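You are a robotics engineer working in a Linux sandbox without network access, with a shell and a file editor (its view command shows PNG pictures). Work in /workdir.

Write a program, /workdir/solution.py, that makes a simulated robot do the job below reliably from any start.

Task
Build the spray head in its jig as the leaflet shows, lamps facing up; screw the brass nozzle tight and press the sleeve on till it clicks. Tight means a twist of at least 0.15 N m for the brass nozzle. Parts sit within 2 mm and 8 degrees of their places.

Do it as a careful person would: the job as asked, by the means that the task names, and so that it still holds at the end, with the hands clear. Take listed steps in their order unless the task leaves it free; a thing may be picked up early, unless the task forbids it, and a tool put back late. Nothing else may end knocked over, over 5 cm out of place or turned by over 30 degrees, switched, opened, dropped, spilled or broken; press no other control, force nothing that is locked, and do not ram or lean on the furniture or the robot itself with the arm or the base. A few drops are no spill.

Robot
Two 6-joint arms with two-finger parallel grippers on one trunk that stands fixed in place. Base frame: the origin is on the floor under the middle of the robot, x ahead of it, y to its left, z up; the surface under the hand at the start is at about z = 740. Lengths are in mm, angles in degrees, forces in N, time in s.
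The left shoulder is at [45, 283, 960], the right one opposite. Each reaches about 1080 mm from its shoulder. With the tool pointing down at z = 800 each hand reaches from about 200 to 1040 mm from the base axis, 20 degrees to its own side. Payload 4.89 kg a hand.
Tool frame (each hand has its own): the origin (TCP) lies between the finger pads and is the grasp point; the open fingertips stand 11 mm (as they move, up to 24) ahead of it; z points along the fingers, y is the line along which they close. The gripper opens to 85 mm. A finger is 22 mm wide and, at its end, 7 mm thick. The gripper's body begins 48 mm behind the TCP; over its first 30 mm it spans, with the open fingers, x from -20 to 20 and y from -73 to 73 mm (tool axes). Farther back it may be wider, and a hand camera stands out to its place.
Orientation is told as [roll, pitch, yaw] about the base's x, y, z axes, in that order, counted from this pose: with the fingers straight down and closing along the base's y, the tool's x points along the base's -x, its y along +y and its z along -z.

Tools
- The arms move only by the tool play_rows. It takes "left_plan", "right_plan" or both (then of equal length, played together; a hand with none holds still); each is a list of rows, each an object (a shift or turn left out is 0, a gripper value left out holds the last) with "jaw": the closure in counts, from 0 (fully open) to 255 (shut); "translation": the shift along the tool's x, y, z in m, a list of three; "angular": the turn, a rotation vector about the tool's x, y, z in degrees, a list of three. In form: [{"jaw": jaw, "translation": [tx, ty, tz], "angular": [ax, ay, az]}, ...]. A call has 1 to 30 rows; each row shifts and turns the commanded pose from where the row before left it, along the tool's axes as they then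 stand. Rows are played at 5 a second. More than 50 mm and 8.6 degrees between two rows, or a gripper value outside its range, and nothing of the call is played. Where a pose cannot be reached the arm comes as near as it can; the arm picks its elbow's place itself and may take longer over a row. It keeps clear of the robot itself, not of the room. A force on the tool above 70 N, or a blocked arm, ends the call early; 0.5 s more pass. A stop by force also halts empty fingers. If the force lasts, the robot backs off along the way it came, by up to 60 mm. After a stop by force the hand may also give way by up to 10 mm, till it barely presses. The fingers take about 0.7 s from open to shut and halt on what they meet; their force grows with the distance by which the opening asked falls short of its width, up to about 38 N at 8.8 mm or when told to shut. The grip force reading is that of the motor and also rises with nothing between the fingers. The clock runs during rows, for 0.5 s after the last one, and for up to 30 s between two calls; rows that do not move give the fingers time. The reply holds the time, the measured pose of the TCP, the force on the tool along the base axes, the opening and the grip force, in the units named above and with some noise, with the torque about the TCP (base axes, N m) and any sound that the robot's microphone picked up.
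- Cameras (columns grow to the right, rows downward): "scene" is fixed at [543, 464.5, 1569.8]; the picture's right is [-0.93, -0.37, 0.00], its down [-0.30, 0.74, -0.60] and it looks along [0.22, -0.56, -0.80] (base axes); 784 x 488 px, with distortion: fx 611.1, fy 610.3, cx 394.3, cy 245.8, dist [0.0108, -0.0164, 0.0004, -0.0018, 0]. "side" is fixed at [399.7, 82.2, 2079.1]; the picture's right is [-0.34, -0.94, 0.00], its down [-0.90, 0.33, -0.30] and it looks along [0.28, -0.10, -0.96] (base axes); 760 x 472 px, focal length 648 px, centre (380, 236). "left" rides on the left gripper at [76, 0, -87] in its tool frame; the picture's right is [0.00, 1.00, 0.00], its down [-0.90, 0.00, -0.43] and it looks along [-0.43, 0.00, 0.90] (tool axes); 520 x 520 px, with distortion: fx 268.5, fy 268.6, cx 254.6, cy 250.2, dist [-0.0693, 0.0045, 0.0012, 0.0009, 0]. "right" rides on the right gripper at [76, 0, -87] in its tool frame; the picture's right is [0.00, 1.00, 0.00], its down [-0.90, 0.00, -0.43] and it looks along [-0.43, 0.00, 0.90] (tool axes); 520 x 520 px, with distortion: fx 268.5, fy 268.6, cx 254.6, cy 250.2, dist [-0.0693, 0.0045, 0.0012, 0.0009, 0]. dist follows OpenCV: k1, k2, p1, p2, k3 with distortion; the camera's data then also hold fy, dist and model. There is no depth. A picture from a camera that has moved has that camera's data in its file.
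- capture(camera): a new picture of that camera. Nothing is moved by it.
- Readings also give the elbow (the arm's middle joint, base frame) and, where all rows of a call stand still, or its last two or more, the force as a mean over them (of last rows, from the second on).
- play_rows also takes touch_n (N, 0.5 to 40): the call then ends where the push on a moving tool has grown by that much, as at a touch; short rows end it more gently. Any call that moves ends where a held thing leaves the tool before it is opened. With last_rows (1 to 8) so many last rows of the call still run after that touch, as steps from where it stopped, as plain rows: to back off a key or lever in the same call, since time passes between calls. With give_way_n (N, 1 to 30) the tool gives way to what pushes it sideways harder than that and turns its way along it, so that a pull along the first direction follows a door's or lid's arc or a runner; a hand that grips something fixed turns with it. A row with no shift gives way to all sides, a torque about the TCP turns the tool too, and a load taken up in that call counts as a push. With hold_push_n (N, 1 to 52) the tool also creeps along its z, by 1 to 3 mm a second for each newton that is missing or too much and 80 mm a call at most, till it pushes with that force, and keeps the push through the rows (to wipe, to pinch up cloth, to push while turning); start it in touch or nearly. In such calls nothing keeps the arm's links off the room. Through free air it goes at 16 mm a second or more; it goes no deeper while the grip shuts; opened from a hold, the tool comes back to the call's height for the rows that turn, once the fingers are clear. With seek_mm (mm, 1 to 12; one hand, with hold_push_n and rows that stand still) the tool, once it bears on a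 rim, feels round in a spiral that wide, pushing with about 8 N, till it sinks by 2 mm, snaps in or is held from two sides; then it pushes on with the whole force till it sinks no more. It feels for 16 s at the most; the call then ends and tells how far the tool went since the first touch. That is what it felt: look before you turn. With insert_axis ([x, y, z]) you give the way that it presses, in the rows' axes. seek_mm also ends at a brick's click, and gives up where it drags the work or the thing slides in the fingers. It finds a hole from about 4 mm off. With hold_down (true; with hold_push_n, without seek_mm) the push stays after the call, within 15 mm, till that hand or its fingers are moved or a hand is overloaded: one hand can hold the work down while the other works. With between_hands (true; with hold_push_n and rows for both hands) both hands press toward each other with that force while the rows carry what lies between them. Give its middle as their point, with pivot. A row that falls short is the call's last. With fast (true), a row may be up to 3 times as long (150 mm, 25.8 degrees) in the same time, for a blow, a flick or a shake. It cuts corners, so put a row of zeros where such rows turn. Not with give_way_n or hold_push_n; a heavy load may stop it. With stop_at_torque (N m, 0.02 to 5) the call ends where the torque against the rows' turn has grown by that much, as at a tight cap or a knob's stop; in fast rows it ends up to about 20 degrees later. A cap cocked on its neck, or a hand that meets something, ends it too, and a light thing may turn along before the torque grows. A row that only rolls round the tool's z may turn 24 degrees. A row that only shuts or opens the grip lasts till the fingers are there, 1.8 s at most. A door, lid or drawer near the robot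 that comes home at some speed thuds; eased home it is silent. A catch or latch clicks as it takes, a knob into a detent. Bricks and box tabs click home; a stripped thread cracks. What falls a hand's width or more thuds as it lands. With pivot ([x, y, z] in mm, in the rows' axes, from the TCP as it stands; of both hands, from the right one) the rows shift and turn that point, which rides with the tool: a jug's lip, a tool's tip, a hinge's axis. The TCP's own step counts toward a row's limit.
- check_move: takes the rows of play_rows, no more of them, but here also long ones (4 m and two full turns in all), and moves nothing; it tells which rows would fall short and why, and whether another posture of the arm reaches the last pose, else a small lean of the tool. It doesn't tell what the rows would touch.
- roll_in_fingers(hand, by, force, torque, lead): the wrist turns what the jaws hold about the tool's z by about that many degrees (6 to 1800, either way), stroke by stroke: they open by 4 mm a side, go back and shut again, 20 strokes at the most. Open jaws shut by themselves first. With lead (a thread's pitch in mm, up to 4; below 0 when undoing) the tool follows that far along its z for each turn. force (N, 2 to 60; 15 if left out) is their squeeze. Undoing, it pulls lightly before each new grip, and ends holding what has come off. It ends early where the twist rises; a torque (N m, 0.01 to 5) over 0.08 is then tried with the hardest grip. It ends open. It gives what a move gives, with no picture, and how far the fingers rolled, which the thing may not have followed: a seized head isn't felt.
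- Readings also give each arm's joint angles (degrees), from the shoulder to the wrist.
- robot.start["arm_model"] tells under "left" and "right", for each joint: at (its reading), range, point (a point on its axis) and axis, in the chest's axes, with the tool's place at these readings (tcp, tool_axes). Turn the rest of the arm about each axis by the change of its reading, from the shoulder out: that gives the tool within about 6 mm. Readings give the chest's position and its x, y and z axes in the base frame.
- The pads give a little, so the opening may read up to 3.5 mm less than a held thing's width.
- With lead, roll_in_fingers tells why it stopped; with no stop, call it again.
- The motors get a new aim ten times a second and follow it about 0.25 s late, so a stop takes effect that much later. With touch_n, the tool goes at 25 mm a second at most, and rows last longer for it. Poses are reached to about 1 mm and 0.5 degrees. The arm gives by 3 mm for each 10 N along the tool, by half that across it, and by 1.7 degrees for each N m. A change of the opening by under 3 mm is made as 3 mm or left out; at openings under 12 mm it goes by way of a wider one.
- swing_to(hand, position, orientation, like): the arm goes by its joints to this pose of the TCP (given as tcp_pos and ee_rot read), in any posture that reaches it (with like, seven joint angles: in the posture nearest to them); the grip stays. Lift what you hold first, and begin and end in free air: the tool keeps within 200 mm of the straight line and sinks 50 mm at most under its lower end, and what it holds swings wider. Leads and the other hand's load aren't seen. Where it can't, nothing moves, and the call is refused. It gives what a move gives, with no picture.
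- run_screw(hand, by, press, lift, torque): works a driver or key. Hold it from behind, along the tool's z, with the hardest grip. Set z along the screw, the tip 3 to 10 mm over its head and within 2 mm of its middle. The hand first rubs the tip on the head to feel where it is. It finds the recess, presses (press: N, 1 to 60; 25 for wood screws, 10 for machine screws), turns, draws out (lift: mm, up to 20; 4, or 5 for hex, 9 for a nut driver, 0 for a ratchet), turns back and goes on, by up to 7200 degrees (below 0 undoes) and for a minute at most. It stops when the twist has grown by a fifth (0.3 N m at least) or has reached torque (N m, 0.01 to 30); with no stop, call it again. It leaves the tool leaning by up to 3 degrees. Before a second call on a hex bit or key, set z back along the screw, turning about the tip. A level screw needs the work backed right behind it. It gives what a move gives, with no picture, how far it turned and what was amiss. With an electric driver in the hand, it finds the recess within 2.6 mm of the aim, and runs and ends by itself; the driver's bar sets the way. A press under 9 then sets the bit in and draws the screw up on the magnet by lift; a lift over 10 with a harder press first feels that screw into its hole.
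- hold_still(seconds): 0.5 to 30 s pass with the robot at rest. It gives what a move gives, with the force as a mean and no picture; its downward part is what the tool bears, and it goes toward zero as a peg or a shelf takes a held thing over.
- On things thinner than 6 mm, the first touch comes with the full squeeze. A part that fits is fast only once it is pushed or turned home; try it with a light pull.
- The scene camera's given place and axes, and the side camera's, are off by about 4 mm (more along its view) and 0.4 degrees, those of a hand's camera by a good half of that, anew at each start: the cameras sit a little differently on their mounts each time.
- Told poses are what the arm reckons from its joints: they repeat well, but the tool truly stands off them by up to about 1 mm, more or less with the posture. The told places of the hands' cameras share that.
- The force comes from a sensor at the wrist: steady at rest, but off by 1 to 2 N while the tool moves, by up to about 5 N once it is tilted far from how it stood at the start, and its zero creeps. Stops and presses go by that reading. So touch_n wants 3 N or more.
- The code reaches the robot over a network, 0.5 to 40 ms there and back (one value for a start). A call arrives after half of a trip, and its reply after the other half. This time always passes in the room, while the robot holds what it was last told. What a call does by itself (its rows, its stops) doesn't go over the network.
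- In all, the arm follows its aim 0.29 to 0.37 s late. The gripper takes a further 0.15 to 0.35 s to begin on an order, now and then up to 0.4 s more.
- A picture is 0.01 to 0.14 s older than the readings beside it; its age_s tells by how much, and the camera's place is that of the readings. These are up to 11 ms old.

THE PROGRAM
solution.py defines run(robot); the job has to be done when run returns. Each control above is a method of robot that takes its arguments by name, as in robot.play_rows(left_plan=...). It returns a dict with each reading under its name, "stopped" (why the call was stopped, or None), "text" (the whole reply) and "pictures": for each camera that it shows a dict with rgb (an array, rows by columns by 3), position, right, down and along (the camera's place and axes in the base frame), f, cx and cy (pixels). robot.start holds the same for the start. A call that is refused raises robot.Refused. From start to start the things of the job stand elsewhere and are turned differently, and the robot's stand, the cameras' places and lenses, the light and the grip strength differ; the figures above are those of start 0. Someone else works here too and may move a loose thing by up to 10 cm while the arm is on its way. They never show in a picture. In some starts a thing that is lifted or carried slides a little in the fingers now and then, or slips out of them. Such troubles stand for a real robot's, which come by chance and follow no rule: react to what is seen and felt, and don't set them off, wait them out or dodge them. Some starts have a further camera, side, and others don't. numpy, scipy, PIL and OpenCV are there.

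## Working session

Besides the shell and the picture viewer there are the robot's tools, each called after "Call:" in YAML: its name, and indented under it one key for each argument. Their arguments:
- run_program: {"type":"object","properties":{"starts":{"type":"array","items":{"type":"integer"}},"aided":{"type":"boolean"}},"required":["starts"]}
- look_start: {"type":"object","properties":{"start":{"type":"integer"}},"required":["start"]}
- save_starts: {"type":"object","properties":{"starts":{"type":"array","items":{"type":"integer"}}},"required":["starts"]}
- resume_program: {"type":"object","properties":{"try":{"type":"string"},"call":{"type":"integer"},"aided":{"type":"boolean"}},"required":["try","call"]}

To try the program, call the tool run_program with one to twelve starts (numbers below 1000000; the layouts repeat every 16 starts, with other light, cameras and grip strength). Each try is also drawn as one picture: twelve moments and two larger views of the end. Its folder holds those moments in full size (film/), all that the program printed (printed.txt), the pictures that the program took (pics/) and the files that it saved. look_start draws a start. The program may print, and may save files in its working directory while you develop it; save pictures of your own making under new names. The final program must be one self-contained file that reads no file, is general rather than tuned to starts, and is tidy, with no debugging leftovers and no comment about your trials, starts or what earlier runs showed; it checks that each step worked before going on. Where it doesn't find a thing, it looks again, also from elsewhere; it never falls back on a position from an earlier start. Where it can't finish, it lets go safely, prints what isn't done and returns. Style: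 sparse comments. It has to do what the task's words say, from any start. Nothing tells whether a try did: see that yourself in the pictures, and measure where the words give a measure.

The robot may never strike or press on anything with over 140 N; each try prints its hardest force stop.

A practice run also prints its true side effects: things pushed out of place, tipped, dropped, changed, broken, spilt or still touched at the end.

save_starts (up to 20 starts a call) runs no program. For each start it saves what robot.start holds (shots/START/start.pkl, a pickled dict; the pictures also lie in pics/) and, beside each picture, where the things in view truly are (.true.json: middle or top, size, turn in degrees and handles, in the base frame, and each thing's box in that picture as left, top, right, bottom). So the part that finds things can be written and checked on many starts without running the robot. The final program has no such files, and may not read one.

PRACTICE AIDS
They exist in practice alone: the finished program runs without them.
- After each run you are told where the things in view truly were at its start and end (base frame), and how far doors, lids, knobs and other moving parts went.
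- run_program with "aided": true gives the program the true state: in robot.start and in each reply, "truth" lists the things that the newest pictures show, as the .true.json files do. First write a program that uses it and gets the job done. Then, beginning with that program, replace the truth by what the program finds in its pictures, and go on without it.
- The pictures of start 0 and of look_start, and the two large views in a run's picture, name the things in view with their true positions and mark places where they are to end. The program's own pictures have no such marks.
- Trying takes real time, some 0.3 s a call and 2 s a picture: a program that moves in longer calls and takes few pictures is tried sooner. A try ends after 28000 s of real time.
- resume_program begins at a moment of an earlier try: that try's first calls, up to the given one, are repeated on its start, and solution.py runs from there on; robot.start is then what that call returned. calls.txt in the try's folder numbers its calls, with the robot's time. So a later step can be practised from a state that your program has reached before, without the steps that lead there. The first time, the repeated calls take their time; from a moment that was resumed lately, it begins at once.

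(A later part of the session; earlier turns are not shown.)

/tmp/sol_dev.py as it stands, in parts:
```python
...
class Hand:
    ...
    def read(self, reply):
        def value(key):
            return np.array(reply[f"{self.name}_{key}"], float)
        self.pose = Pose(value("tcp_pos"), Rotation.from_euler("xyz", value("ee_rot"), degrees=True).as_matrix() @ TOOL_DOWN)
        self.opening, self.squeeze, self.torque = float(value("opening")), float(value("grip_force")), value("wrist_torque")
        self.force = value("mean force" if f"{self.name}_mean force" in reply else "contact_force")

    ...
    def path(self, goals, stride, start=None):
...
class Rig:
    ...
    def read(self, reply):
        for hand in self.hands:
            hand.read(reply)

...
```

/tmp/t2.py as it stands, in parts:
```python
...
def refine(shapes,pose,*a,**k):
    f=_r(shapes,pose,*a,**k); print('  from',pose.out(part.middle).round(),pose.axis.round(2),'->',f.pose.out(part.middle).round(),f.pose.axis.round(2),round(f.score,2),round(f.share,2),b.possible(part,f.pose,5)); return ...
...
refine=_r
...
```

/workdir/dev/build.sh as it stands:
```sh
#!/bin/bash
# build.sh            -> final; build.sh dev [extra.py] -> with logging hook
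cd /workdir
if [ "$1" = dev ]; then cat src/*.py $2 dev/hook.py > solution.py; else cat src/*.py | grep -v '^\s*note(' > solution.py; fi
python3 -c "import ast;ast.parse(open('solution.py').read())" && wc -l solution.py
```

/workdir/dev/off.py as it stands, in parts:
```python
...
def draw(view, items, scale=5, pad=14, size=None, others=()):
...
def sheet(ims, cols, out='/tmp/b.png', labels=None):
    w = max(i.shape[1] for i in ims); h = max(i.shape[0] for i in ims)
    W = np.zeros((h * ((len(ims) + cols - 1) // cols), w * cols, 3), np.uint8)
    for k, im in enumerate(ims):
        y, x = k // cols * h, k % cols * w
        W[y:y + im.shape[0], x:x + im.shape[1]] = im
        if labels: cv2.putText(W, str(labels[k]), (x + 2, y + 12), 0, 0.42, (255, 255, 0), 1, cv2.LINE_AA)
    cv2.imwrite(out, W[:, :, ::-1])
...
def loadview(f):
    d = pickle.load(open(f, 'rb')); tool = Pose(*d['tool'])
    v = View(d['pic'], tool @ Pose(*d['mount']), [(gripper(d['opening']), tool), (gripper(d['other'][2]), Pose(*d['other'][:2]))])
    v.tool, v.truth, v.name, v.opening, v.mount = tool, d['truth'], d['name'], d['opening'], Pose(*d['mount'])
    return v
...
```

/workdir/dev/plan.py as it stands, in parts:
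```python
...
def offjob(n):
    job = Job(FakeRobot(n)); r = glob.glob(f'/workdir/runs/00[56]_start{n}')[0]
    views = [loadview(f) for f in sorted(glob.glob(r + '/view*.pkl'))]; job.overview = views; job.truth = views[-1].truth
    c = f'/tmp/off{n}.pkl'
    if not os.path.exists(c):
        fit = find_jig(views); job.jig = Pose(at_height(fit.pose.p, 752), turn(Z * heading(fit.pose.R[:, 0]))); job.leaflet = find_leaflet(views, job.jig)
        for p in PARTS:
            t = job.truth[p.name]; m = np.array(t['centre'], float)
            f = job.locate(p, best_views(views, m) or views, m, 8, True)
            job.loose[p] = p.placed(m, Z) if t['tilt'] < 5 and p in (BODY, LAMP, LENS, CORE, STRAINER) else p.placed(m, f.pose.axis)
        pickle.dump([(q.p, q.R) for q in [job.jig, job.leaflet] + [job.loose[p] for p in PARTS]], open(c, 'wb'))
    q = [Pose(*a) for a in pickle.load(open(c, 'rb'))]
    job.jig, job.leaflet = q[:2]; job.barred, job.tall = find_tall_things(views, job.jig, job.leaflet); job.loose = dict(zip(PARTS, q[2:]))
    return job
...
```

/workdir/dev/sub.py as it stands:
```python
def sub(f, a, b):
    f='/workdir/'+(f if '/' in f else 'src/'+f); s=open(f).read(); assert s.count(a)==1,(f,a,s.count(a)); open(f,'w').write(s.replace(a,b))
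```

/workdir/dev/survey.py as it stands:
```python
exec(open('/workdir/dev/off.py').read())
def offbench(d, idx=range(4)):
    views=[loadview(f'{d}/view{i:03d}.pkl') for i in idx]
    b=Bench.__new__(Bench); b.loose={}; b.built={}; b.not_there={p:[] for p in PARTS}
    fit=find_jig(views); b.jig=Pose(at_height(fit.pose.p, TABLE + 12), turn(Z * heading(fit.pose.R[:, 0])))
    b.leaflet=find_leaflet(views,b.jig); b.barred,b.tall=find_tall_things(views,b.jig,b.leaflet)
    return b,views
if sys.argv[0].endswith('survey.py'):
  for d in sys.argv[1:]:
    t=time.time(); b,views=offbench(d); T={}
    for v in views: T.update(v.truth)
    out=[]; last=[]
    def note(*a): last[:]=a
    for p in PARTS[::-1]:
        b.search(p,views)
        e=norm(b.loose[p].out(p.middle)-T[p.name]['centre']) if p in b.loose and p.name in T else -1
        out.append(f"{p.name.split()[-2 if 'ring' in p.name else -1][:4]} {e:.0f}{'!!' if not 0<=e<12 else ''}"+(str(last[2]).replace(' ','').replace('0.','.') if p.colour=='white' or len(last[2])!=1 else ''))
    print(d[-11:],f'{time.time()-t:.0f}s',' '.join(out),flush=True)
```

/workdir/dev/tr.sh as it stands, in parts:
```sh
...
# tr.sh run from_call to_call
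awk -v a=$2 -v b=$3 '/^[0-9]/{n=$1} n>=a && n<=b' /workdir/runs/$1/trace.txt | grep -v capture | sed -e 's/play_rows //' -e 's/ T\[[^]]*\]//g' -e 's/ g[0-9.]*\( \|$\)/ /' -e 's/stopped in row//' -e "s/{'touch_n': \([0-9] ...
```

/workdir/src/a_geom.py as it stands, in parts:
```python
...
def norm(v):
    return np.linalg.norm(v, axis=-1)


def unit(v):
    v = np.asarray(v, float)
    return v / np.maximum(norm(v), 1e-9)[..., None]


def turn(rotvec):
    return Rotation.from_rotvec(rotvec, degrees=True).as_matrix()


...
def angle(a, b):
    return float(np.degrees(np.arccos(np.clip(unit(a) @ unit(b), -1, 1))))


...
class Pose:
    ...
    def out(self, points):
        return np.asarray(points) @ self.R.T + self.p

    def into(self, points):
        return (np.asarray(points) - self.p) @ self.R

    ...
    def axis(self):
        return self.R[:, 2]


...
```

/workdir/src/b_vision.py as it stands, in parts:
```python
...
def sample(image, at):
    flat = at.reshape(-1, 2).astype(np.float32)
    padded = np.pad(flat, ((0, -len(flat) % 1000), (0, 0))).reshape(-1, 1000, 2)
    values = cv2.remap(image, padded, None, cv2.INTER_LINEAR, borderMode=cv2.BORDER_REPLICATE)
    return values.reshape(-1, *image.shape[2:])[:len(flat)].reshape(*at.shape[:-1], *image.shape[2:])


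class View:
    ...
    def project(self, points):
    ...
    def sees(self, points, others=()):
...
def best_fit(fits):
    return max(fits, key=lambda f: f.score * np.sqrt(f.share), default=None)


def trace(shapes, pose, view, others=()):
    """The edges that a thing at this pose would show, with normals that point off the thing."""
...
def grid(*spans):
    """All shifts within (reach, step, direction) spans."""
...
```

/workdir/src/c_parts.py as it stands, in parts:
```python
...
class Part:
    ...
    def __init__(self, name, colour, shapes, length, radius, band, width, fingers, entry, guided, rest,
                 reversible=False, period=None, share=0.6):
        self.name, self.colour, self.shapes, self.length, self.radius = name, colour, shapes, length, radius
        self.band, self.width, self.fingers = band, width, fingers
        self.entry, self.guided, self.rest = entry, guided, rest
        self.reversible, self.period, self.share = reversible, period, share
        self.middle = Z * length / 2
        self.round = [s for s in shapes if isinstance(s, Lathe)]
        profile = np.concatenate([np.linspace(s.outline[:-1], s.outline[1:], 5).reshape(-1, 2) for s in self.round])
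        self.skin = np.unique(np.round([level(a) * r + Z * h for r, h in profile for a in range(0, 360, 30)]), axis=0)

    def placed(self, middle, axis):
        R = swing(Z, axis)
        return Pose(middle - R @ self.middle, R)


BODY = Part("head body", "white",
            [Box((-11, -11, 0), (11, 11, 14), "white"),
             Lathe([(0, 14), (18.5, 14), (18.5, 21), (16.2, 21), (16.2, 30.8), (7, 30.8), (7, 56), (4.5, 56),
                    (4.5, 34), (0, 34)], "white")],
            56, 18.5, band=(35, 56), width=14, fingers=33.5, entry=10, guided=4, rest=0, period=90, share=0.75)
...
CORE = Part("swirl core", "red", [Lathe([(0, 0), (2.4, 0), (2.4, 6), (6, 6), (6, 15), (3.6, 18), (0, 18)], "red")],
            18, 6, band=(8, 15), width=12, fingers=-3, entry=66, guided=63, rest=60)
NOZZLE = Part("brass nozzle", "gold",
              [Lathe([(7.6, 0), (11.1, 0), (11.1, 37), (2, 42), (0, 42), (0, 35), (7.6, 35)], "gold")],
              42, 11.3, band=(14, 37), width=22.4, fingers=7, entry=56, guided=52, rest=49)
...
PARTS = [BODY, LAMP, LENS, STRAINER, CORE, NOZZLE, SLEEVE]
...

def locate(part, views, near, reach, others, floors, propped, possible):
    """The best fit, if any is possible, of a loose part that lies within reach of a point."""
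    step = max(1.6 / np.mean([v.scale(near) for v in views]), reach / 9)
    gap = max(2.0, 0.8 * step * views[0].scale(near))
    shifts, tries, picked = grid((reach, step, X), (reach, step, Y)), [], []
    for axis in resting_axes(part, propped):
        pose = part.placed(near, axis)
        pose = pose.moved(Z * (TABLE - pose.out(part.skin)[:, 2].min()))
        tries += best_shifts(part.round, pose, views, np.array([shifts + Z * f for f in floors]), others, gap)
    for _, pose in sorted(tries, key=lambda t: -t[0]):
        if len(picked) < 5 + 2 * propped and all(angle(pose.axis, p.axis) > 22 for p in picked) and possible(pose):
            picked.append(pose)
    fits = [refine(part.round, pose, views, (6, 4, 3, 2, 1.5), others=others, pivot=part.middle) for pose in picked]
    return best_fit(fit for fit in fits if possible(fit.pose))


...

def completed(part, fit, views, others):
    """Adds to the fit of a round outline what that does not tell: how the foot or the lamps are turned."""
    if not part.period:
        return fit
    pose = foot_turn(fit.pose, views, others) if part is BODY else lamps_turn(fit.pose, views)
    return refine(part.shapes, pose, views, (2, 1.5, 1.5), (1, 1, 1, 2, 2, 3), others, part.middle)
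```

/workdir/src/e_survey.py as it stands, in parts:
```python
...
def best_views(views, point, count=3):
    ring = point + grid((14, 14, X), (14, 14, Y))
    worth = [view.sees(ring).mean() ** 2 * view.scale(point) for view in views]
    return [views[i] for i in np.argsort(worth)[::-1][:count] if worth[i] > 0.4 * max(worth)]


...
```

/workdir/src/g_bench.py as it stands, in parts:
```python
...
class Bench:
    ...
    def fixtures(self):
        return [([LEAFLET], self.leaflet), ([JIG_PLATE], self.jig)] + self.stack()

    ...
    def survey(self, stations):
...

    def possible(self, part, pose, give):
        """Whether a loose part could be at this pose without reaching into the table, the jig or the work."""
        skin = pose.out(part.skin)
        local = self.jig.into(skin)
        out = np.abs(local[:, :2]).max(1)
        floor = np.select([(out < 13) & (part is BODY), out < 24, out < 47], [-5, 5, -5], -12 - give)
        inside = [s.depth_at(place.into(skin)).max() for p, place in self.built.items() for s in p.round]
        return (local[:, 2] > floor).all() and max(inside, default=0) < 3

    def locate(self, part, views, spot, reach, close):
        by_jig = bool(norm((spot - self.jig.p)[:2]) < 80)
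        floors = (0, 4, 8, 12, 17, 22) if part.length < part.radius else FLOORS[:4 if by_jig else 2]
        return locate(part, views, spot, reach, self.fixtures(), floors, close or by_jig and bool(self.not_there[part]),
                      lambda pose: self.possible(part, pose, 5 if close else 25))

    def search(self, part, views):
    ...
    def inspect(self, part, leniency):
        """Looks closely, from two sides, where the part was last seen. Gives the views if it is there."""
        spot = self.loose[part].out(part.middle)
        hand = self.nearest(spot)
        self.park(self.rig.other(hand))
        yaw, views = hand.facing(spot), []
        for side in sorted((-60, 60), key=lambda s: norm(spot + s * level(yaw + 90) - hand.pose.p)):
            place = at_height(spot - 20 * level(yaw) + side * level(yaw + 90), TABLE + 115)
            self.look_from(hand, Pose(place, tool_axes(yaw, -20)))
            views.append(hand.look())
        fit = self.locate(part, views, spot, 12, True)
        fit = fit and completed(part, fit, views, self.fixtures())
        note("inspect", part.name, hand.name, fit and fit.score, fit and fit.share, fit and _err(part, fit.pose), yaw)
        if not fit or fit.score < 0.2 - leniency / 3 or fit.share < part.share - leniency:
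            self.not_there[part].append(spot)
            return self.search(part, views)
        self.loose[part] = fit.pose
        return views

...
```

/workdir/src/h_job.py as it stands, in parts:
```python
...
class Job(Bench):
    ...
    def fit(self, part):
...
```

```bash
cd /workdir; python3 - <<'E'
exec(open('dev/sub.py').read())
sub('c_parts.py', '''        profile = np.concatenate([np.linspace(s.outline[:-1], s.outline[1:], 5).reshape(-1, 2) for s in self.round])
''','''        profile = np.concatenate([np.linspace(s.outline[:-1], s.outline[1:], 5).reshape(-1, 2) for s in self.round])
        if isinstance(shapes[0], Box):
            profile = np.r_[profile, [(shapes[0].half[0], h) for h in (0, shapes[0].half[2])]]
''')
sub('c_parts.py', '''def locate(part, views, near, reach, others, floors, propped, possible):
    """The best fit, if any is possible, of a loose part that lies within reach of a point."""
''','''def likely_poses(part, views, near, reach, others, floors, propped, possible):
    """A few rough poses, each with another axis, of a loose part that lies within reach of a point."""
''')
sub('c_parts.py', '''    fits = [refine(part.round, pose, views, (6, 4, 3, 2, 1.5), others=others, pivot=part.middle) for pose in picked]
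    return best_fit(fit for fit in fits if possible(fit.pose))
''','''    return picked
''')
sub('g_bench.py', '''        return locate(part, views, spot, reach, self.fixtures(), floors, close or by_jig and bool(self.not_there[part]),
                      lambda pose: self.possible(part, pose, 5 if close else 25))
''','''        others, possible = self.fixtures(), partial(self.possible, part, 5 if close else 25)
        starts = likely_poses(part, views, spot, reach, others, floors, close or by_jig and bool(self.not_there[part]), possible)
        if close:
            starts.append(self.loose[part])
        fits = [refine(part.round, pose, views, (6, 4, 3, 2, 1.5), others=others, pivot=part.middle) for pose in starts]
        return best_fit(fit for fit in fits if possible(fit.pose))
''')
sub('g_bench.py','def possible(self, part, pose, give):','def possible(self, part, give, pose):')
sub('dev/plan.py','f = job.locate(p, best_views(views, m) or views, m, 8, True)','f = job.locate(p, best_views(views, m) or views, m, 8, False)')
E
cat > dev/insp.py <<'E'
exec(open('/workdir/dev/survey.py').read().split("if sys.argv")[0])
import re
P={p.name:p for p in PARTS}
for d in sys.argv[1:]:
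    b,views=offbench(d); caps=[]; out=[]; t0=time.time()
    for line in open(d+'/trace.txt'):
        m=re.match(r'\d+ capture \w+ view(\d+)',line)
        if m: caps.append(int(m[1]))
        m=re.match(r'\s+# inspect (\w+(?: \w+)?) (left|right) ([\d.]+) ([\d.]+) at \[(.*?)\] ax \[(.*?)\] err \[(.*?)\]',line)
        if not m: continue
        part=P[m[1]]; at,ax,err=(np.array(m[k].split(),float) for k in (5,6,7))
        if norm(err)>8: continue
        some=[loadview(f'{d}/view{i:03d}.pkl') for i in caps[-2:]]
        b.built={p:Pose(b.jig.p+Z*p.rest) for p in PARTS[:PARTS.index(part)]}
        b.loose[part]=part.placed(at+(0,0,300),X)
        f=b.locate(part,some,at+np.array([4,-5,0]),12,True); f=f and completed(part,f,some,b.fixtures())
        if not f: out.append(part.name+' NONE!!'); continue
        e=norm(f.pose.out(part.middle)-at); a=angle(f.pose.axis,ax); a=min(a,180-a) if part.reversible else a
        bad=e>2.5 or a>6 or f.score<0.2 or f.share<part.share
        out.append(f"{part.name.split()[-2 if 'ring' in part.name else -1][:4]} {f.score:.2f} {f.share:.2f}".replace('0.','.')+(f' !!e{e:.0f} a{a:.0f} was {m[3]} {m[4]} v{caps[-1]}' if bad else ''))
    print(d[-11:],f'{time.time()-t0:.0f}s',' | '.join(out),flush=True)
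E
export OMP_NUM_THREADS=1; time (ls -d runs/01[23]_* | xargs -P2 -n7 python3 dev/insp.py)
```

```text
013_start20 30s body .58 .97 | lamp .44 .83 | lens .55 .91 | stra .37 .85 | core .61 1.00 | nozz .34 .84 | slee .61 .96
012_start10 32s body .56 .93 | lamp .45 .83 | lens .54 .90 | stra .39 .88 | core .52 1.00 | nozz .39 .96 | slee .62 .98
013_start21 27s body .51 .92 | lamp .42 .84 | lens .54 .88 | stra .34 .86 | core .46 .99 | nozz .37 .93
012_start12 32s body .50 .92 | lamp .42 .83 | lens .52 .91 | stra .36 .85 | core .51 1.00 | nozz .36 .92 | slee .61 .97
013_start22 36s body .58 .92 | lamp .45 .86 | lens .53 .88 | stra .41 .90 | core .52 1.00 | nozz .35 .93 | slee .61 .98 | slee .38 .95
012_start13 33s body .52 .92 | lamp .44 .83 | lens .54 .90 | stra .40 .89 | core .50 1.00 | nozz .36 .86 | slee .59 .98
013_start23 31s body .53 .89 | lamp .45 .83 | lens .51 .90 | stra .40 .92 | core .46 1.00 | nozz .41 .94 | slee .66 .96
012_start15 31s body .53 .93 | lamp .44 .84 | lens .55 .90 | stra .37 .80 | core .50 1.00 | nozz .43 .90 | slee .50 .91
013_start25 30s body .47 .90 | lamp .38 .80 | lens .51 .89 | stra .29 .84 | core .44 1.00 | nozz .34 .84 | slee .55 .98
013_start16 36s body .50 .92 | lamp .43 .82 | lens .54 .90 | stra .37 .84 | core .47 .98 | core .46 .94 | nozz .38 .91 | slee .59 .90
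013_start27 40s body .53 .91 | lamp .42 .83 | lens .52 .90 | stra .35 .79 | core .60 1.00 | nozz .47 .97 !!e5 a179 was 0.49 0.99 v52 | nozz .37 .91 | slee .61 1.00 | slee .61 .98
013_start17 31s body .54 .93 | lamp .43 .79 | lens .56 .91 | stra .36 .85 | core .51 1.00 | nozz .38 .96 | slee .66 .91
013_start30 30s body .54 .92 | lamp .44 .81 | lens .41 .90 | stra .35 .90 | core .53 1.00 | nozz .43 .98 | slee .65 1.00
013_start19 34s body .56 .93 | lamp .44 .85 | lens .32 .82 !!e1 a37 was 0.21 0.53 v25 | lens .46 .90 | stra .38 .83 | core .49 1.00 | nozz .33 .89 | slee .48 .94
real	4m11.642s
user	8m10.331s
sys	0m1.433s
```

```bash
cd /workdir; grep -n "nozzle" runs/013_start27/trace.txt | cut -c1-200 | head; cat > /tmp/t2.py <<'E'
exec(open('/workdir/dev/survey.py').read().split("if sys.argv")[0])
d='runs/013_start27'; b,views=offbench(d); part=NOZZLE
some=[loadview(f'{d}/view{i:03d}.pkl') for i in (51,52)]; T=some[1].truth[part.name]; print(T)
at=np.array(T['centre'],float); b.loose[part]=part.placed(at+(0,0,300),X)
_r=refine; F=[]
def refine(shapes,pose,*a,**k):
    f=_r(shapes,pose,*a,**k); F.append(f); print('  from',pose.out(part.middle).round(),pose.axis.round(2),'->',f.pose.out(part.middle).round(),f.pose.axis.round(2),round(f.score,2),round(f.share,2),b.possible(part,5,f.pose)); return f
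f=b.locate(part,some,at+(4,-5,0),12,True)
g=refine(part.round,part.placed(f.pose.out(part.middle),-f.pose.axis),some,(6,4,3,2,1.5),others=b.fixtures(),pivot=part.middle)
sheet([draw(v,[(part.shapes,q.pose)],size=300) for q in (f,g) for v in some],4)
E
OMP_NUM_THREADS=1 python3 /tmp/t2.py
```

```text
13:   # search brass nozzle [(0.49, 0.94)] at [ 910. -125.  752.] ax [-1.    0.05 -0.04] err [-3.9 -0.   1.3]
218:   # inspect brass nozzle right 0.49 0.99 at [ 915. -125.  753.] ax [ 1.   -0.06  0.  ] err [ 1.3 -0.4  1.6] 10.57
229:   # set down brass nozzle -14.53 -14.53 [ 560. -130.  740.]
239:   # inspect brass nozzle right 0.38 0.92 at [ 562. -134.  753.] ax [-0.29  0.96  0.  ] err [ 0.2 -0.2  0.5] 16.24
271:   #   on work brass nozzle 0.44 0.97 175 [-0.57  0.1  49.14] [0.   0.01] [801.0, 843.0] 0 -159.0
286:   #   on work brass nozzle 0.34 0.88 152 [-0.29 -0.02 44.63] [-0.01  0.02] [797.0, 839.0] 0 -174.0
{'name': 'brass nozzle', 'centre': [914.0, -125.0, 751.0], 'size': [23.0, 23.0, 42.0], 'yaw': 67.0, 'tilt': 90, 'foot_top_z': [740.0, 763.0]}
  from [ 911. -125.  751.] [-1.  0.  0.] -> [ 910. -125.  753.] [-1.    0.05 -0.01] 0.47 0.98 True
  from [ 915. -125.  751.] [1. 0. 0.] -> [ 915. -125.  753.] [ 1.   -0.06  0.01] 0.49 0.99 True
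  from [ 906. -129.  758.] [-0.73  0.42 -0.53] -> [ 908. -128.  758.] [-0.8   0.35 -0.49] 0.23 0.53 True
  from [ 913. -126.  760.] [-0.85  0.    0.53] -> [ 915. -125.  758.] [-0.88  0.14  0.46] 0.22 0.58 True
  from [ 907. -125.  758.] [-0.85  0.   -0.53] -> [ 911. -125.  752.] [-0.79 -0.03 -0.61] 0.27 0.66 False
  from [ 917. -125.  758.] [ 0.85  0.   -0.53] -> [ 916. -125.  758.] [ 0.87 -0.13 -0.48] 0.2 0.51 True
  from [ 906. -133.  764.] [ 0.32 -0.56  0.77] -> [ 905. -131.  764.] [ 0.37 -0.5   0.78] 0.19 0.52 True
  from [ 914. -125. 1051.] [1. 0. 0.] -> [ 914. -125. 1051.] [1. 0. 0.] 0.0 0.0 True
  from [ 915. -125.  753.] [-1.    0.06 -0.01] -> [ 910. -125.  753.] [-1.    0.06 -0.01] 0.45 0.96 True
```

View /tmp/b.png

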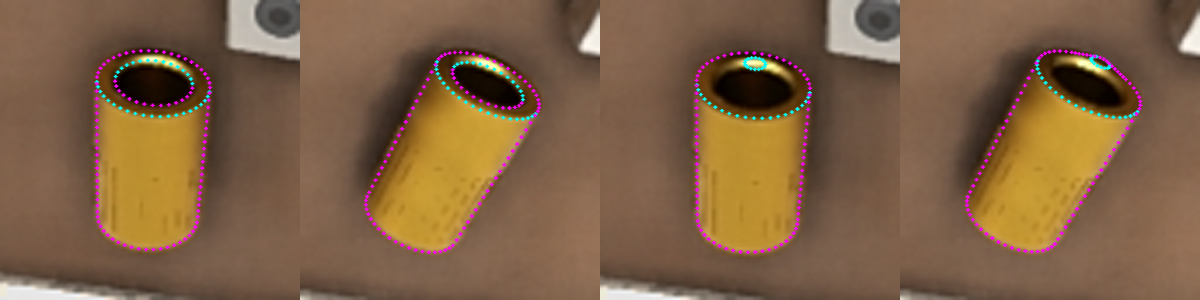

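```bash
cd /workdir; cat > /tmp/t3.py <<'E'
exec(open('/workdir/dev/survey.py').read().split("if sys.argv")[0])
import re
ims=[];labels=[]
for d in sorted(glob.glob('runs/01[2356]_*')):
    caps=[]
    for line in open(d+'/trace.txt'):
        m=re.match(r'\d+ capture \w+ view(\d+)',line)
        if m: caps.append(int(m[1]))
        m=re.match(r'\s+# inspect (brass nozzle) (left|right) ([\d.]+) ([\d.]+) at \[(.*?)\] ax \[(.*?)\] err \[(.*?)\]',line)
        if not m: continue
        part=NOZZLE; at,ax,err=(np.array(m[k].split(),float) for k in (5,6,7))
        if norm(err)>8: continue
        some=[loadview(f'{d}/view{i:03d}.pkl') for i in caps[-2:]]
        ax=unit(ax)
        f=refine(part.round,part.placed(at,ax),some,(3,2,1.5),pivot=part.middle)
        g=best_fit(refine(part.round,part.placed(at-k*ax,-ax),some,(6,4,3,2,1.5),pivot=part.middle) for k in (0,2.5,5))
        s=f'{d[5:]} err{err@ax:.1f} {f.score:.2f}/{f.share:.2f} vs {g.score:.2f}/{g.share:.2f}'
        disc=grid((3,1,X),(3,1,Y))
        for v in some:
            c=unit(f.pose.into(v.camera.p)-part.middle)[2]
            p=f.pose if c<0 else g.pose
            s+=f' | cos {c:5.2f} g {np.median(sample(v.image,v.project(p.out(disc)))[:,1]):4.0f} side {np.median(sample(v.image,v.project(p.out(disc+Z*20)))[:,1]):4.0f}'
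        print(s)
        ims.append(draw(some[0],[(part.shapes,f.pose)],size=130)); labels.append(d[5:8]+d[14:])
sheet(ims,10,labels=labels)
E
OMP_NUM_THREADS=1 python3 /tmp/t3.py
```

```text
012_start10 err-0.4 0.40/0.95 vs 0.35/0.87 | cos -0.58 g   35 side  228 | cos -0.09 g  157 side  180
012_start12 err0.6 0.34/0.90 vs 0.35/0.78 | cos  0.34 g   75 side  200 | cos -0.23 g   75 side  223
012_start13 err1.0 0.38/0.90 vs 0.35/0.79 | cos -0.12 g  121 side  183 | cos  0.44 g  101 side  267
012_start15 err0.7 0.43/0.90 vs 0.40/0.89 | cos -0.22 g  117 side  206 | cos -0.71 g    8 side  174
013_start16 err-0.1 0.38/0.91 vs 0.35/0.86 | cos  0.12 g  122 side  198 | cos -0.43 g   33 side  236
013_start17 err-0.9 0.37/0.96 vs 0.31/0.82 | cos -0.31 g   88 side  205 | cos  0.27 g   71 side  265
013_start19 err-1.4 0.33/0.88 vs 0.31/0.80 | cos  0.06 g  140 side  193 | cos  0.55 g   80 side  256
013_start20 err0.3 0.36/0.89 vs 0.28/0.75 | cos  0.44 g  100 side  227 | cos -0.11 g  131 side  190
013_start21 err0.2 0.36/0.93 vs 0.31/0.82 | cos -0.31 g   63 side  190 | cos  0.26 g   63 side  222
013_start22 err1.5 0.39/0.96 vs 0.32/0.85 | cos  0.25 g   87 side  218 | cos  0.62 g   72 side  155
013_start23 err1.1 0.40/0.94 vs 0.38/0.88 | cos -0.30 g   47 side  207 | cos -0.63 g    9 side  170
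013_start25 err1.0 0.34/0.84 vs 0.33/0.81 | cos -0.46 g   36 side  251 | cos  0.08 g  133 side  203
013_start27 err1.3 0.44/0.91 vs 0.47/0.98 | cos -0.65 g   11 side  145 | cos -0.51 g   11 side  150
013_start27 err-0.2 0.38/0.92 vs 0.35/0.79 | cos -0.28 g   53 side  222 | cos  0.29 g   67 side  183
013_start30 err0.1 0.45/0.99 vs 0.39/0.88 | cos  0.56 g   95 side  154 | cos  0.57 g   91 side  157
015_start21 err0.2 0.35/0.94 vs 0.31/0.80 | cos -0.31 g   55 side  192 | cos  0.26 g   68 side  218
015_start21 err-0.1 0.40/0.96 vs 0.36/0.78 | cos  0.34 g   62 side  222 | cos -0.04 g  186 side  188
015_start33 err4.7 0.33/0.81 vs 0.33/0.90 | cos  0.22 g   80 side  205 | cos -0.37 g   83 side  259
015_start33 err-0.7 0.27/0.83 vs 0.24/0.70 | cos  0.61 g   77 side  138 | cos  0.42 g   87 side  153
015_start38 err0.3 0.33/0.93 vs 0.29/0.82 | cos  0.25 g   68 side  227 | cos  0.63 g   69 side  158
015_start38 err0.2 0.37/0.90 vs 0.34/0.84 | cos  0.08 g  138 side  182 | cos -0.45 g   29 side  243
015_start44 err1.1 0.38/0.90 vs 0.32/0.78 | cos  0.35 g   69 side  182 | cos -0.21 g   42 side  210
015_start44 err0.4 0.37/0.94 vs 0.28/0.78 | cos -0.33 g   22 side  246 | cos  0.23 g   64 side  162
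016_start39 err0.1 0.36/0.91 vs 0.36/0.85 | cos -0.31 g   36 side  196 | cos -0.64 g    7 side  163
```

View /tmp/b.png

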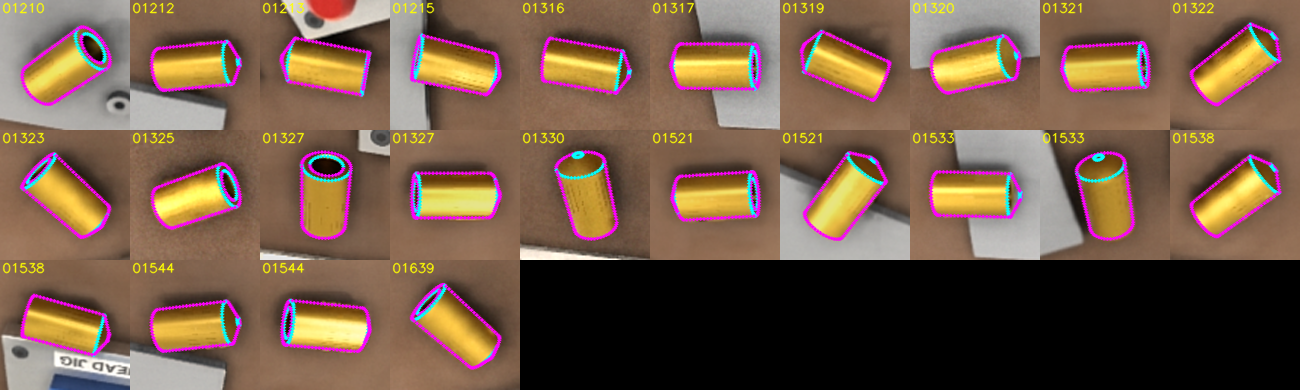

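```bash
cd /workdir; cat > /tmp/t3.py <<'E'
exec(open('/workdir/dev/survey.py').read().split("if sys.argv")[0])
import re
D=[]
for d in sorted(glob.glob('runs/0[01]*_*')):
    caps=[]
    if not os.path.exists(d+'/trace.txt'): continue
    for line in open(d+'/trace.txt'):
        m=re.match(r'\d+ capture \w+ view(\d+)',line)
        if m: caps.append(int(m[1]))
        m=re.match(r'\s+# inspect (brass nozzle) (left|right) ([\d.]+) ([\d.]+) at \[(.*?)\] ax \[(.*?)\] err \[(.*?)\]',line)
        if not m: continue
        part=NOZZLE; at,ax,err=(np.array(m[k].split(),float) for k in (5,6,7))
        if norm(err)>8: continue
        some=[loadview(f'{d}/view{i:03d}.pkl') for i in caps[-2:]]
        ax=unit(ax)
        if err@ax>3.5 or err@ax<-3.5: ax=-ax
        f=refine(part.round,part.placed(at,ax),some,(5,3,2,1.5),pivot=part.middle)
        g=best_fit(refine(part.round,part.placed(at-k*ax,-ax),some,(6,4,3,2,1.5),pivot=part.middle) for k in (0,2.5,5))
        s=f'{d[5:]:12} '
        disc=grid((4,1,X),(4,1,Y),(1.5,0.5,Z))
        for q in (f,g):
          s+=' ||'
          for z,sg in ((0,-1),(38,1)):
            c,v=max(((sg*unit(q.pose.into(v.camera.p)-Z*z)[2],v) for v in some),key=lambda t:t[0])
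            s+=f' {c:5.2f} {np.percentile(sample(v.image,v.project(q.pose.out(disc+Z*z)))[:,1],12):4.0f} |' if c>0.0 else '            |'
        print(s)
E
OMP_NUM_THREADS=1 python3 /tmp/t3.py
```

```text
011_start15   ||  0.65    4 |            | ||            |  0.57    6 |
011_start2    ||            |  0.31   63 | ||  0.30   64 |            |
011_start8    ||            |  0.59   63 | ||  0.60   67 |            |
012_start10   ||  0.50   14 |            | ||            |  0.50   18 |
012_start12   ||  0.13   66 |  0.26   62 | ||  0.28   64 |  0.11   62 |
012_start13   ||  0.02   65 |  0.37   75 | ||  0.37   81 |  0.02   57 |
012_start15   ||  0.65    3 |            | ||            |  0.57    6 |
013_start16   ||  0.35   14 |  0.04   58 | ||  0.02   60 |  0.37   17 |
013_start17   ||  0.21   43 |  0.20   63 | ||  0.24   65 |  0.17   52 |
013_start19   ||            |  0.49   62 | ||  0.51   67 |            |
013_start20   ||  0.01   73 |  0.37   93 | ||            |  0.60  181 |
013_start21   ||  0.22   32 |  0.18   57 | ||  0.23   57 |  0.17   38 |
013_start22   ||            |  0.57   56 | ||  0.58   60 |            |
013_start23   ||  0.56    5 |            | ||            |  0.55    5 |
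013_start25   ||  0.37   27 |            | ||  0.01   75 |  0.36   29 |
013_start27   ||  0.59    7 |            | ||            |  0.58    8 |
013_start27   ||  0.19   34 |  0.21   58 | ||  0.25   59 |  0.15   38 |
013_start30   ||            |  0.51   69 | ||  0.52   71 |            |
015_start21   ||  0.21   30 |  0.18   59 | ||  0.23   59 |  0.16   32 |
015_start21   ||            |  0.26   57 | ||  0.27   59 |            |
015_start33   ||  0.20  103 |  0.24  202 | ||  0.27   68 |  0.14   68 |
015_start33   ||            |  0.55   58 | ||  0.54   64 |            |
015_start38   ||            |  0.57   58 | ||  0.59   60 |            |
015_start38   ||  0.36   10 |  0.00   58 | ||  0.00   59 |  0.36   14 |
015_start44   ||  0.12   42 |  0.28   60 | ||  0.29   60 |  0.10   42 |
015_start44   ||  0.24   12 |  0.15   60 | ||            |  0.51   16 |
016_start39   ||  0.58    4 |            | ||            |  0.56    4 |
```

```bash
cd /workdir; python3 - <<'E'
exec(open('dev/sub.py').read())
sub('c_parts.py', '''def completed(part, fit, views, others):''','''def bore_turn(pose, views, others):
    """The nozzle's outline is much the same either way round; its open end is told by the dark bore."""
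    over, light = Pose(Z * 38, turn(X * 180)), []
    for end in (pose, pose @ over):
        inside = end.out(grid((4, 1, X), (4, 1, Y), (1.5, 0.5, Z)))
        facing = [-unit(end.into(v.camera.p))[2] * v.sees(inside, others).mean() for v in views]
        view = views[np.argmax(facing)]
        light.append(np.percentile(sample(view.image, view.project(inside))[:, 1], 15) if max(facing) > 0.2 else 45)
    note("  bore", light)
    return pose if light[0] <= light[1] else pose @ over


def completed(part, fit, views, others):''')
sub('g_bench.py', '''        yaw, views = hand.facing(spot), []
        for side in sorted((-60, 60), key''','''        yaw, views, apart = hand.facing(spot), [], 100 if part is NOZZLE else 60
        for side in sorted((-apart, apart), key''')
sub('g_bench.py', '''        fit = fit and completed(part, fit, views, self.fixtures())
''','''        if fit and part is NOZZLE:
            fit = refine(part.round, bore_turn(fit.pose, views, self.fixtures()), views, others=self.fixtures(), pivot=part.middle)
        fit = fit and completed(part, fit, views, self.fixtures())
''')
E
cat > /tmp/t3.py <<'E'
exec(open('/workdir/dev/survey.py').read().split("if sys.argv")[0])
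import re
ims=[];labels=[]; P={p.name:p for p in PARTS}
for d in sorted(glob.glob('runs/0[01]*_*')):
    caps=[]
    if not os.path.exists(d+'/trace.txt'): continue
    for line in open(d+'/trace.txt'):
        m=re.match(r'\d+ capture \w+ view(\d+)',line)
        if m: caps.append(int(m[1]))
        m=re.match(r'\s+# inspect (swirl core|strainer|head body) (left|right) ([\d.]+) ([\d.]+) at \[(.*?)\] ax \[(.*?)\] err \[(.*?)\]',line)
        if not m: continue
        part=P[m[1]]; at,ax,err=(np.array(m[k].split(),float) for k in (5,6,7))
        if norm(err)>8 or (ax[2]>0.9 and d[5:8]!='012'): continue
        some=[loadview(f'{d}/view{i:03d}.pkl') for i in caps[-2:]]
        ax=unit(ax)
        f=refine(part.round,part.placed(at,ax),some,(3,2,1.5),pivot=part.middle)
        g=best_fit(refine(part.round,part.placed(at+k*ax,-ax),some,(6,4,3,2,1.5),pivot=part.middle) for k in ((0,2.5,5) if part is not BODY else (-12,-6,0)))
        print(f'{d[5:]} {part.name} ax{ax.round(1)} err{err@ax:.1f} {f.score:.2f}/{f.share:.2f} vs {g.score:.2f}/{g.share:.2f}', [round(unit(f.pose.into(v.camera.p)-part.middle)[2],2) for v in some])
        if part is CORE: ims.append(draw(some[0],[(part.shapes,f.pose)],size=130)); labels.append(d[5:8]+d[14:])
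sheet(ims,10,labels=labels)
E
OMP_NUM_THREADS=1 python3 /tmp/t3.py | sed 's/np.float64//g' | sort -k2,3 -s
```

```text
012_start10 head body ax[-0.  0.  1.] err0.3 0.55/0.93 vs 0.30/0.64 [(0.75), (0.76)]
012_start12 head body ax[-0.  0.  1.] err0.3 0.48/0.90 vs 0.29/0.68 [(0.73), (0.72)]
012_start13 head body ax[-0.  0.  1.] err2.1 0.51/0.90 vs 0.30/0.64 [(0.73), (0.74)]
012_start15 head body ax[-0. -0.  1.] err0.7 0.48/0.93 vs 0.29/0.71 [(0.73), (0.72)]
015_start21 head body ax[ 0.9 -0.3 -0.3] err-1.1 0.45/0.77 vs 0.20/0.46 [(-0.8), (-0.79)]
015_start21 head body ax[ 0.1  0.9 -0.3] err0.0 0.33/0.81 vs 0.14/0.34 [(-0.48), (0.05)]
015_start33 head body ax[-0.1  0.9 -0.3] err-0.9 0.55/0.90 vs 0.17/0.41 [(-0.38), (0.15)]
015_start33 head body ax[ 0.1  0.9 -0.5] err0.3 0.47/0.94 vs 0.13/0.34 [(0.05), (-0.46)]
015_start33 head body ax[-0.4 -0.9 -0.3] err-0.3 0.51/0.90 vs 0.13/0.35 [(-0.47), (0.09)]
015_start38 head body ax[ 0.1  1.  -0.1] err1.3 0.41/0.94 vs 0.20/0.49 [(0.33), (-0.23)]
015_start44 head body ax[-0.7 -0.6 -0.3] err1.8 0.55/0.96 vs 0.17/0.43 [(0.34), (0.26)]
015_start44 head body ax[ 0.3 -0.9 -0.4] err-0.3 0.55/0.92 vs 0.17/0.33 [(-0.08), (-0.61)]
016_start32 head body ax[ 0.3 -0.1 -1. ] err4.3 0.17/0.53 vs 0.14/0.37 [(-0.85), (-0.9)]
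016_start32 head body ax[ 0.3 -0.  -1. ] err3.9 0.22/0.54 vs 0.13/0.39 [(-0.85), (-0.89)]
016_start32 head body ax[ 0.3 -0.  -1. ] err4.1 0.21/0.56 vs 0.14/0.38 [(-0.9), (-0.84)]
016_start32 head body ax[ 0.3 -0.1 -1. ] err4.3 0.21/0.59 vs 0.13/0.36 [(-0.85), (-0.89)]
016_start32 head body ax[ 0.1 -0.  -1. ] err-0.3 0.17/0.45 vs 0.13/0.33 [(-0.72), (-0.74)]
016_start32 head body ax[ 0.2 -0.1 -1. ] err4.2 0.21/0.53 vs 0.12/0.33 [(-0.84), (-0.9)]
016_start32 head body ax[ 0.3 -0.1 -1. ] err4.3 0.20/0.54 vs 0.13/0.34 [(-0.91), (-0.86)]
016_start32 head body ax[ 0.3 -0.1 -1. ] err4.3 0.20/0.54 vs 0.13/0.35 [(-0.84), (-0.9)]
016_start32 head body ax[ 0.3 -0.1 -1. ] err4.3 0.20/0.52 vs 0.12/0.37 [(-0.9), (-0.85)]
016_start39 head body ax[-0.8  0.5 -0.2] err0.5 0.37/0.91 vs 0.14/0.48 [(0.43), (0.23)]
016_start39 head body ax[-0.3 -0.9 -0.3] err-0.0 0.52/0.92 vs 0.15/0.35 [(-0.54), (0.01)]
016_start46 head body ax[-0.6 -0.8 -0.2] err-2.1 0.60/0.92 vs 0.19/0.41 [(-0.37), (0.17)]
016_start46 head body ax[-1.  -0.1 -0.3] err-0.6 0.52/0.98 vs 0.17/0.49 [(0.19), (0.44)]
016_start46 head body ax[-0.4 -0.9 -0.2] err-0.3 0.56/0.92 vs 0.14/0.42 [(-0.44), (0.11)]
015_start21 strainer ax[ 0.1 -1.   0.2] err-0.7 0.20/0.60 vs 0.09/0.16 [(0.21), (-0.33)]
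015_start21 strainer ax[ 0.9 -0.4  0.2] err-0.6 0.28/0.82 vs 0.05/0.22 [(-0.45), (-0.33)]
012_start10 strainer ax[-0. -0.  1.] err2.0 0.38/0.88 vs 0.13/0.28 [(0.77), (0.78)]
012_start12 strainer ax[-0. -0.  1.] err1.6 0.36/0.87 vs 0.11/0.27 [(0.77), (0.78)]
012_start13 strainer ax[-0.  0.  1.] err1.9 0.39/0.89 vs 0.10/0.24 [(0.77), (0.77)]
012_start15 strainer ax[-0. -0.  1.] err1.0 0.36/0.80 vs 0.11/0.30 [(0.77), (0.76)]
011_start2 strainer ax[-0.4  0.9  0.1] err-1.2 0.30/0.68 vs 0.09/0.20 [(-0.07), (0.45)]
016_start35 strainer ax[-0.4  0.9  0.1] err-0.5 0.30/0.85 vs 0.14/0.30 [(0.68), (0.29)]
015_start33 strainer ax[-0.8 -0.5  0.1] err1.6 0.31/0.88 vs 0.11/0.24 [(0.66), (0.28)]
015_start21 strainer ax[-0.9 -0.5  0.1] err-0.0 0.29/0.85 vs 0.14/0.35 [(0.75), (0.42)]
016_start35 strainer ax[-0.9  0.5  0.2] err-0.5 0.36/0.95 vs 0.14/0.29 [(0.71), (0.64)]
016_start35 strainer ax[0.4 0.9 0.1] err1.1 0.29/0.65 vs 0.09/0.21 [(0.31), (-0.25)]
016_start35 strainer ax[0.6 0.8 0.1] err1.0 0.33/0.71 vs 0.05/0.19 [(0.22), (-0.3)]
016_start35 strainer ax[0.9 0.3 0.2] err1.3 0.35/0.89 vs 0.07/0.21 [(-0.38), (-0.44)]
012_start10 swirl core ax[-0. -0.  1.] err1.6 0.52/1.00 vs 0.40/0.88 [(0.8), (0.8)]
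012_start12 swirl core ax[-0.  0.  1.] err0.4 0.51/0.99 vs 0.41/0.85 [(0.8), (0.8)]
012_start13 swirl core ax[-0.1  0.   1. ] err1.7 0.49/1.00 vs 0.41/0.91 [(0.8), (0.81)]
012_start15 swirl core ax[-0.  0.  1.] err0.3 0.50/1.00 vs 0.40/0.90 [(0.79), (0.79)]
013_start16 swirl core ax[-1.   0.1  0. ] err2.1 0.46/0.96 vs 0.38/0.84 [(0.67), (0.47)]
013_start16 swirl core ax[-0.9  0.3 -0. ] err1.2 0.46/0.93 vs 0.35/0.82 [(0.64), (0.4)]
015_start33 swirl core ax[-0.7 -0.7 -0.1] err-0.0 0.40/0.91 vs 0.29/0.77 [(-0.04), (0.45)]
015_start38 swirl core ax[ 0.1  0.  -1. ] err0.0 0.45/0.96 vs 0.45/0.97 [(-0.81), (-0.8)]
015_start38 swirl core ax[-0.3  1.   0. ] err-0.3 0.44/0.87 vs 0.36/0.83 [(-0.26), (0.31)]
015_start44 swirl core ax[-0.9 -0.4  0.1] err1.6 0.41/0.92 vs 0.33/0.77 [(0.28), (0.66)]
015_start44 swirl core ax[ 0.2 -1.   0. ] err-0.5 0.40/0.94 vs 0.30/0.75 [(0.31), (-0.25)]
016_start35 swirl core ax[-1.  -0.2  0. ] err-0.1 0.48/0.89 vs 0.38/0.92 [(0.63), (0.57)]
016_start39 swirl core ax[-0.8 -0.6  0. ] err0.4 0.44/0.96 vs 0.34/0.77 [(0.61), (0.19)]
016_start39 swirl core ax[-0.4 -0.9  0. ] err0.5 0.37/0.82 vs 0.26/0.68 [(0.33), (-0.24)]
```

View /tmp/b.png

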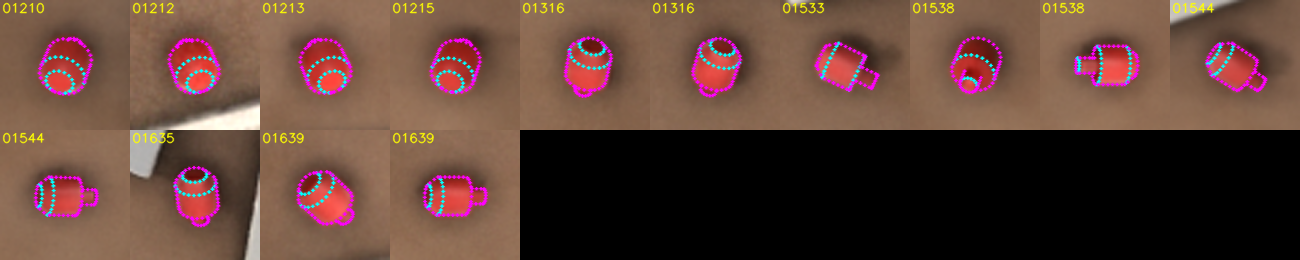

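```bash
cd /workdir; dev/build.sh dev
```

```text
1666 solution.py
```

Call:
run_program:
  starts: [52,49,43,28]
  aided: true

```text
start 52: the program ran to its end; ended at 457 s after 190 calls; force stops 0; side effects: none; picture: runs/018_start52/film.png
truly, at the start (base frame, mm): head body middle [933.0, 100.0, 768.0], turned -85.0 degrees; lamp ring middle [758.0, 211.0, 760.0], turned -70.0 degrees; lens ring middle [798.0, 309.0, 756.0], turned -70.0 degrees; strainer middle [934.0, 149.0, 752.0], turned 97.0 degrees; swirl core middle [756.0, -130.0, 757.0], turned 105.0 degrees; brass nozzle middle [883.0, -162.0, 759.0], turned 125.0 degrees; head sleeve middle [711.0, 8.0, 759.0], turned -157.0 degrees; kitting board middle [779.0, 259.0, 752.0], turned -70.0 degrees; kitting board middle [816.0, -151.0, 747.0], turned -75.0 degrees
truly, at the end (base frame, mm): head body middle [833.0, 45.0, 780.0], turned -90.0 degrees; lamp ring middle [833.0, 45.0, 786.0], turned -89.0 degrees; lens ring middle [833.0, 45.0, 792.0], turned -89.0 degrees; strainer middle [833.0, 45.0, 805.0], turned 89.0 degrees; swirl core middle [833.0, 46.0, 821.0], turned 113.0 degrees; brass nozzle middle [833.0, 45.0, 818.0], turned -172.0 degrees; head sleeve middle [833.0, 45.0, 800.0], turned -151.0 degrees; kitting board middle [779.0, 259.0, 752.0], turned -70.0 degrees
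The spray head is built.

start 49: the program ran to its end; ended at 460 s after 192 calls; force stops 0; side effects: none; picture: runs/018_start49/film.png
truly, at the start (base frame, mm): head body middle [719.0, 101.0, 768.0], turned -167.0 degrees; lamp ring middle [783.0, 275.0, 760.0], turned -115.0 degrees; lens ring middle [881.0, 315.0, 756.0], turned -115.0 degrees; strainer middle [710.0, 289.0, 752.0], turned -88.0 degrees; swirl core middle [914.0, 127.0, 749.0], turned 108.0 degrees; brass nozzle middle [853.0, -160.0, 759.0], turned -82.0 degrees; head sleeve middle [682.0, 9.0, 759.0], turned 14.0 degrees; kitting board middle [837.0, -93.0, 747.0], turned -86.0 degrees; kitting board middle [832.0, 294.0, 752.0], turned -115.0 degrees
truly, at the end (base frame, mm): head body middle [833.0, 95.0, 780.0], turned -179.0 degrees; lamp ring middle [833.0, 94.0, 786.0], turned -135.0 degrees; lens ring middle [833.0, 95.0, 792.0], turned -133.0 degrees; strainer middle [833.0, 95.0, 805.0], turned -103.0 degrees; swirl core middle [833.0, 94.0, 821.0], turned 106.0 degrees; brass nozzle middle [833.0, 95.0, 818.0], turned -172.0 degrees; head sleeve middle [833.0, 95.0, 800.0], turned -148.0 degrees; kitting board middle [832.0, 294.0, 752.0], turned -115.0 degrees
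The spray head is built.

start 43: the program ran to its end; ended at 478 s after 201 calls; force stops 0; side effects: none; picture: runs/018_start43/film.png
truly, at the start (base frame, mm): head body middle [969.0, 186.0, 768.0], turned 115.0 degrees; lamp ring middle [762.0, 95.0, 760.0], turned -105.0 degrees; lens ring middle [851.0, 152.0, 756.0], turned -105.0 degrees; strainer middle [943.0, -82.0, 752.0], turned 98.0 degrees; swirl core middle [785.0, -300.0, 757.0], turned -64.0 degrees; brass nozzle middle [914.0, -125.0, 751.0], turned 67.0 degrees; head sleeve middle [675.0, -191.0, 759.0], turned -62.0 degrees; kitting board middle [806.0, 122.0, 752.0], turned -105.0 degrees; kitting board middle [844.0, -254.0, 747.0], turned -98.0 degrees
truly, at the end (base frame, mm): head body middle [833.0, -55.0, 780.0], turned 90.0 degrees; lamp ring middle [833.0, -55.0, 786.0], turned -89.0 degrees; lens ring middle [833.0, -55.0, 792.0], turned -117.0 degrees; strainer middle [833.0, -55.0, 805.0], turned 98.0 degrees; swirl core middle [833.0, -55.0, 821.0], turned -41.0 degrees; brass nozzle middle [833.0, -55.0, 818.0], turned 9.0 degrees; head sleeve middle [833.0, -55.0, 800.0], turned -164.0 degrees
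Setback: the brass nozzle is no longer where it was.
The spray head is built.

start 28: the program ran to its end; ended at 464 s after 188 calls; force stops 0; side effects: none; picture: runs/018_start28/film.png
truly, at the start (base frame, mm): head body middle [415.0, 47.0, 768.0], turned 143.0 degrees; lamp ring middle [655.0, 134.0, 760.0], turned -89.0 degrees; lens ring middle [725.0, 213.0, 756.0], turned -89.0 degrees; strainer middle [542.0, -58.0, 752.0], turned 159.0 degrees; swirl core middle [803.0, 24.0, 749.0], turned -172.0 degrees; brass nozzle middle [581.0, -123.0, 751.0], turned -178.0 degrees; head sleeve middle [647.0, -322.0, 759.0], turned -102.0 degrees; kitting board middle [683.0, -180.0, 747.0], turned -90.0 degrees; kitting board middle [690.0, 172.0, 752.0], turned -89.0 degrees; leaflet middle [928.0, -105.0, 873.0], turned -89.0 degrees
truly, at the end (base frame, mm): head body middle [683.0, -5.0, 780.0], turned -180.0 degrees; lamp ring middle [684.0, -5.0, 786.0], turned -90.0 degrees; lens ring middle [684.0, -5.0, 792.0], turned -104.0 degrees; brass nozzle middle [683.0, -5.0, 818.0], turned -172.0 degrees; head sleeve middle [683.0, -5.0, 800.0], turned -155.0 degrees; kitting board middle [683.0, -180.0, 747.0], turned -90.0 degrees; kitting board middle [690.0, 172.0, 752.0], turned -89.0 degrees
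The spray head is built.
```

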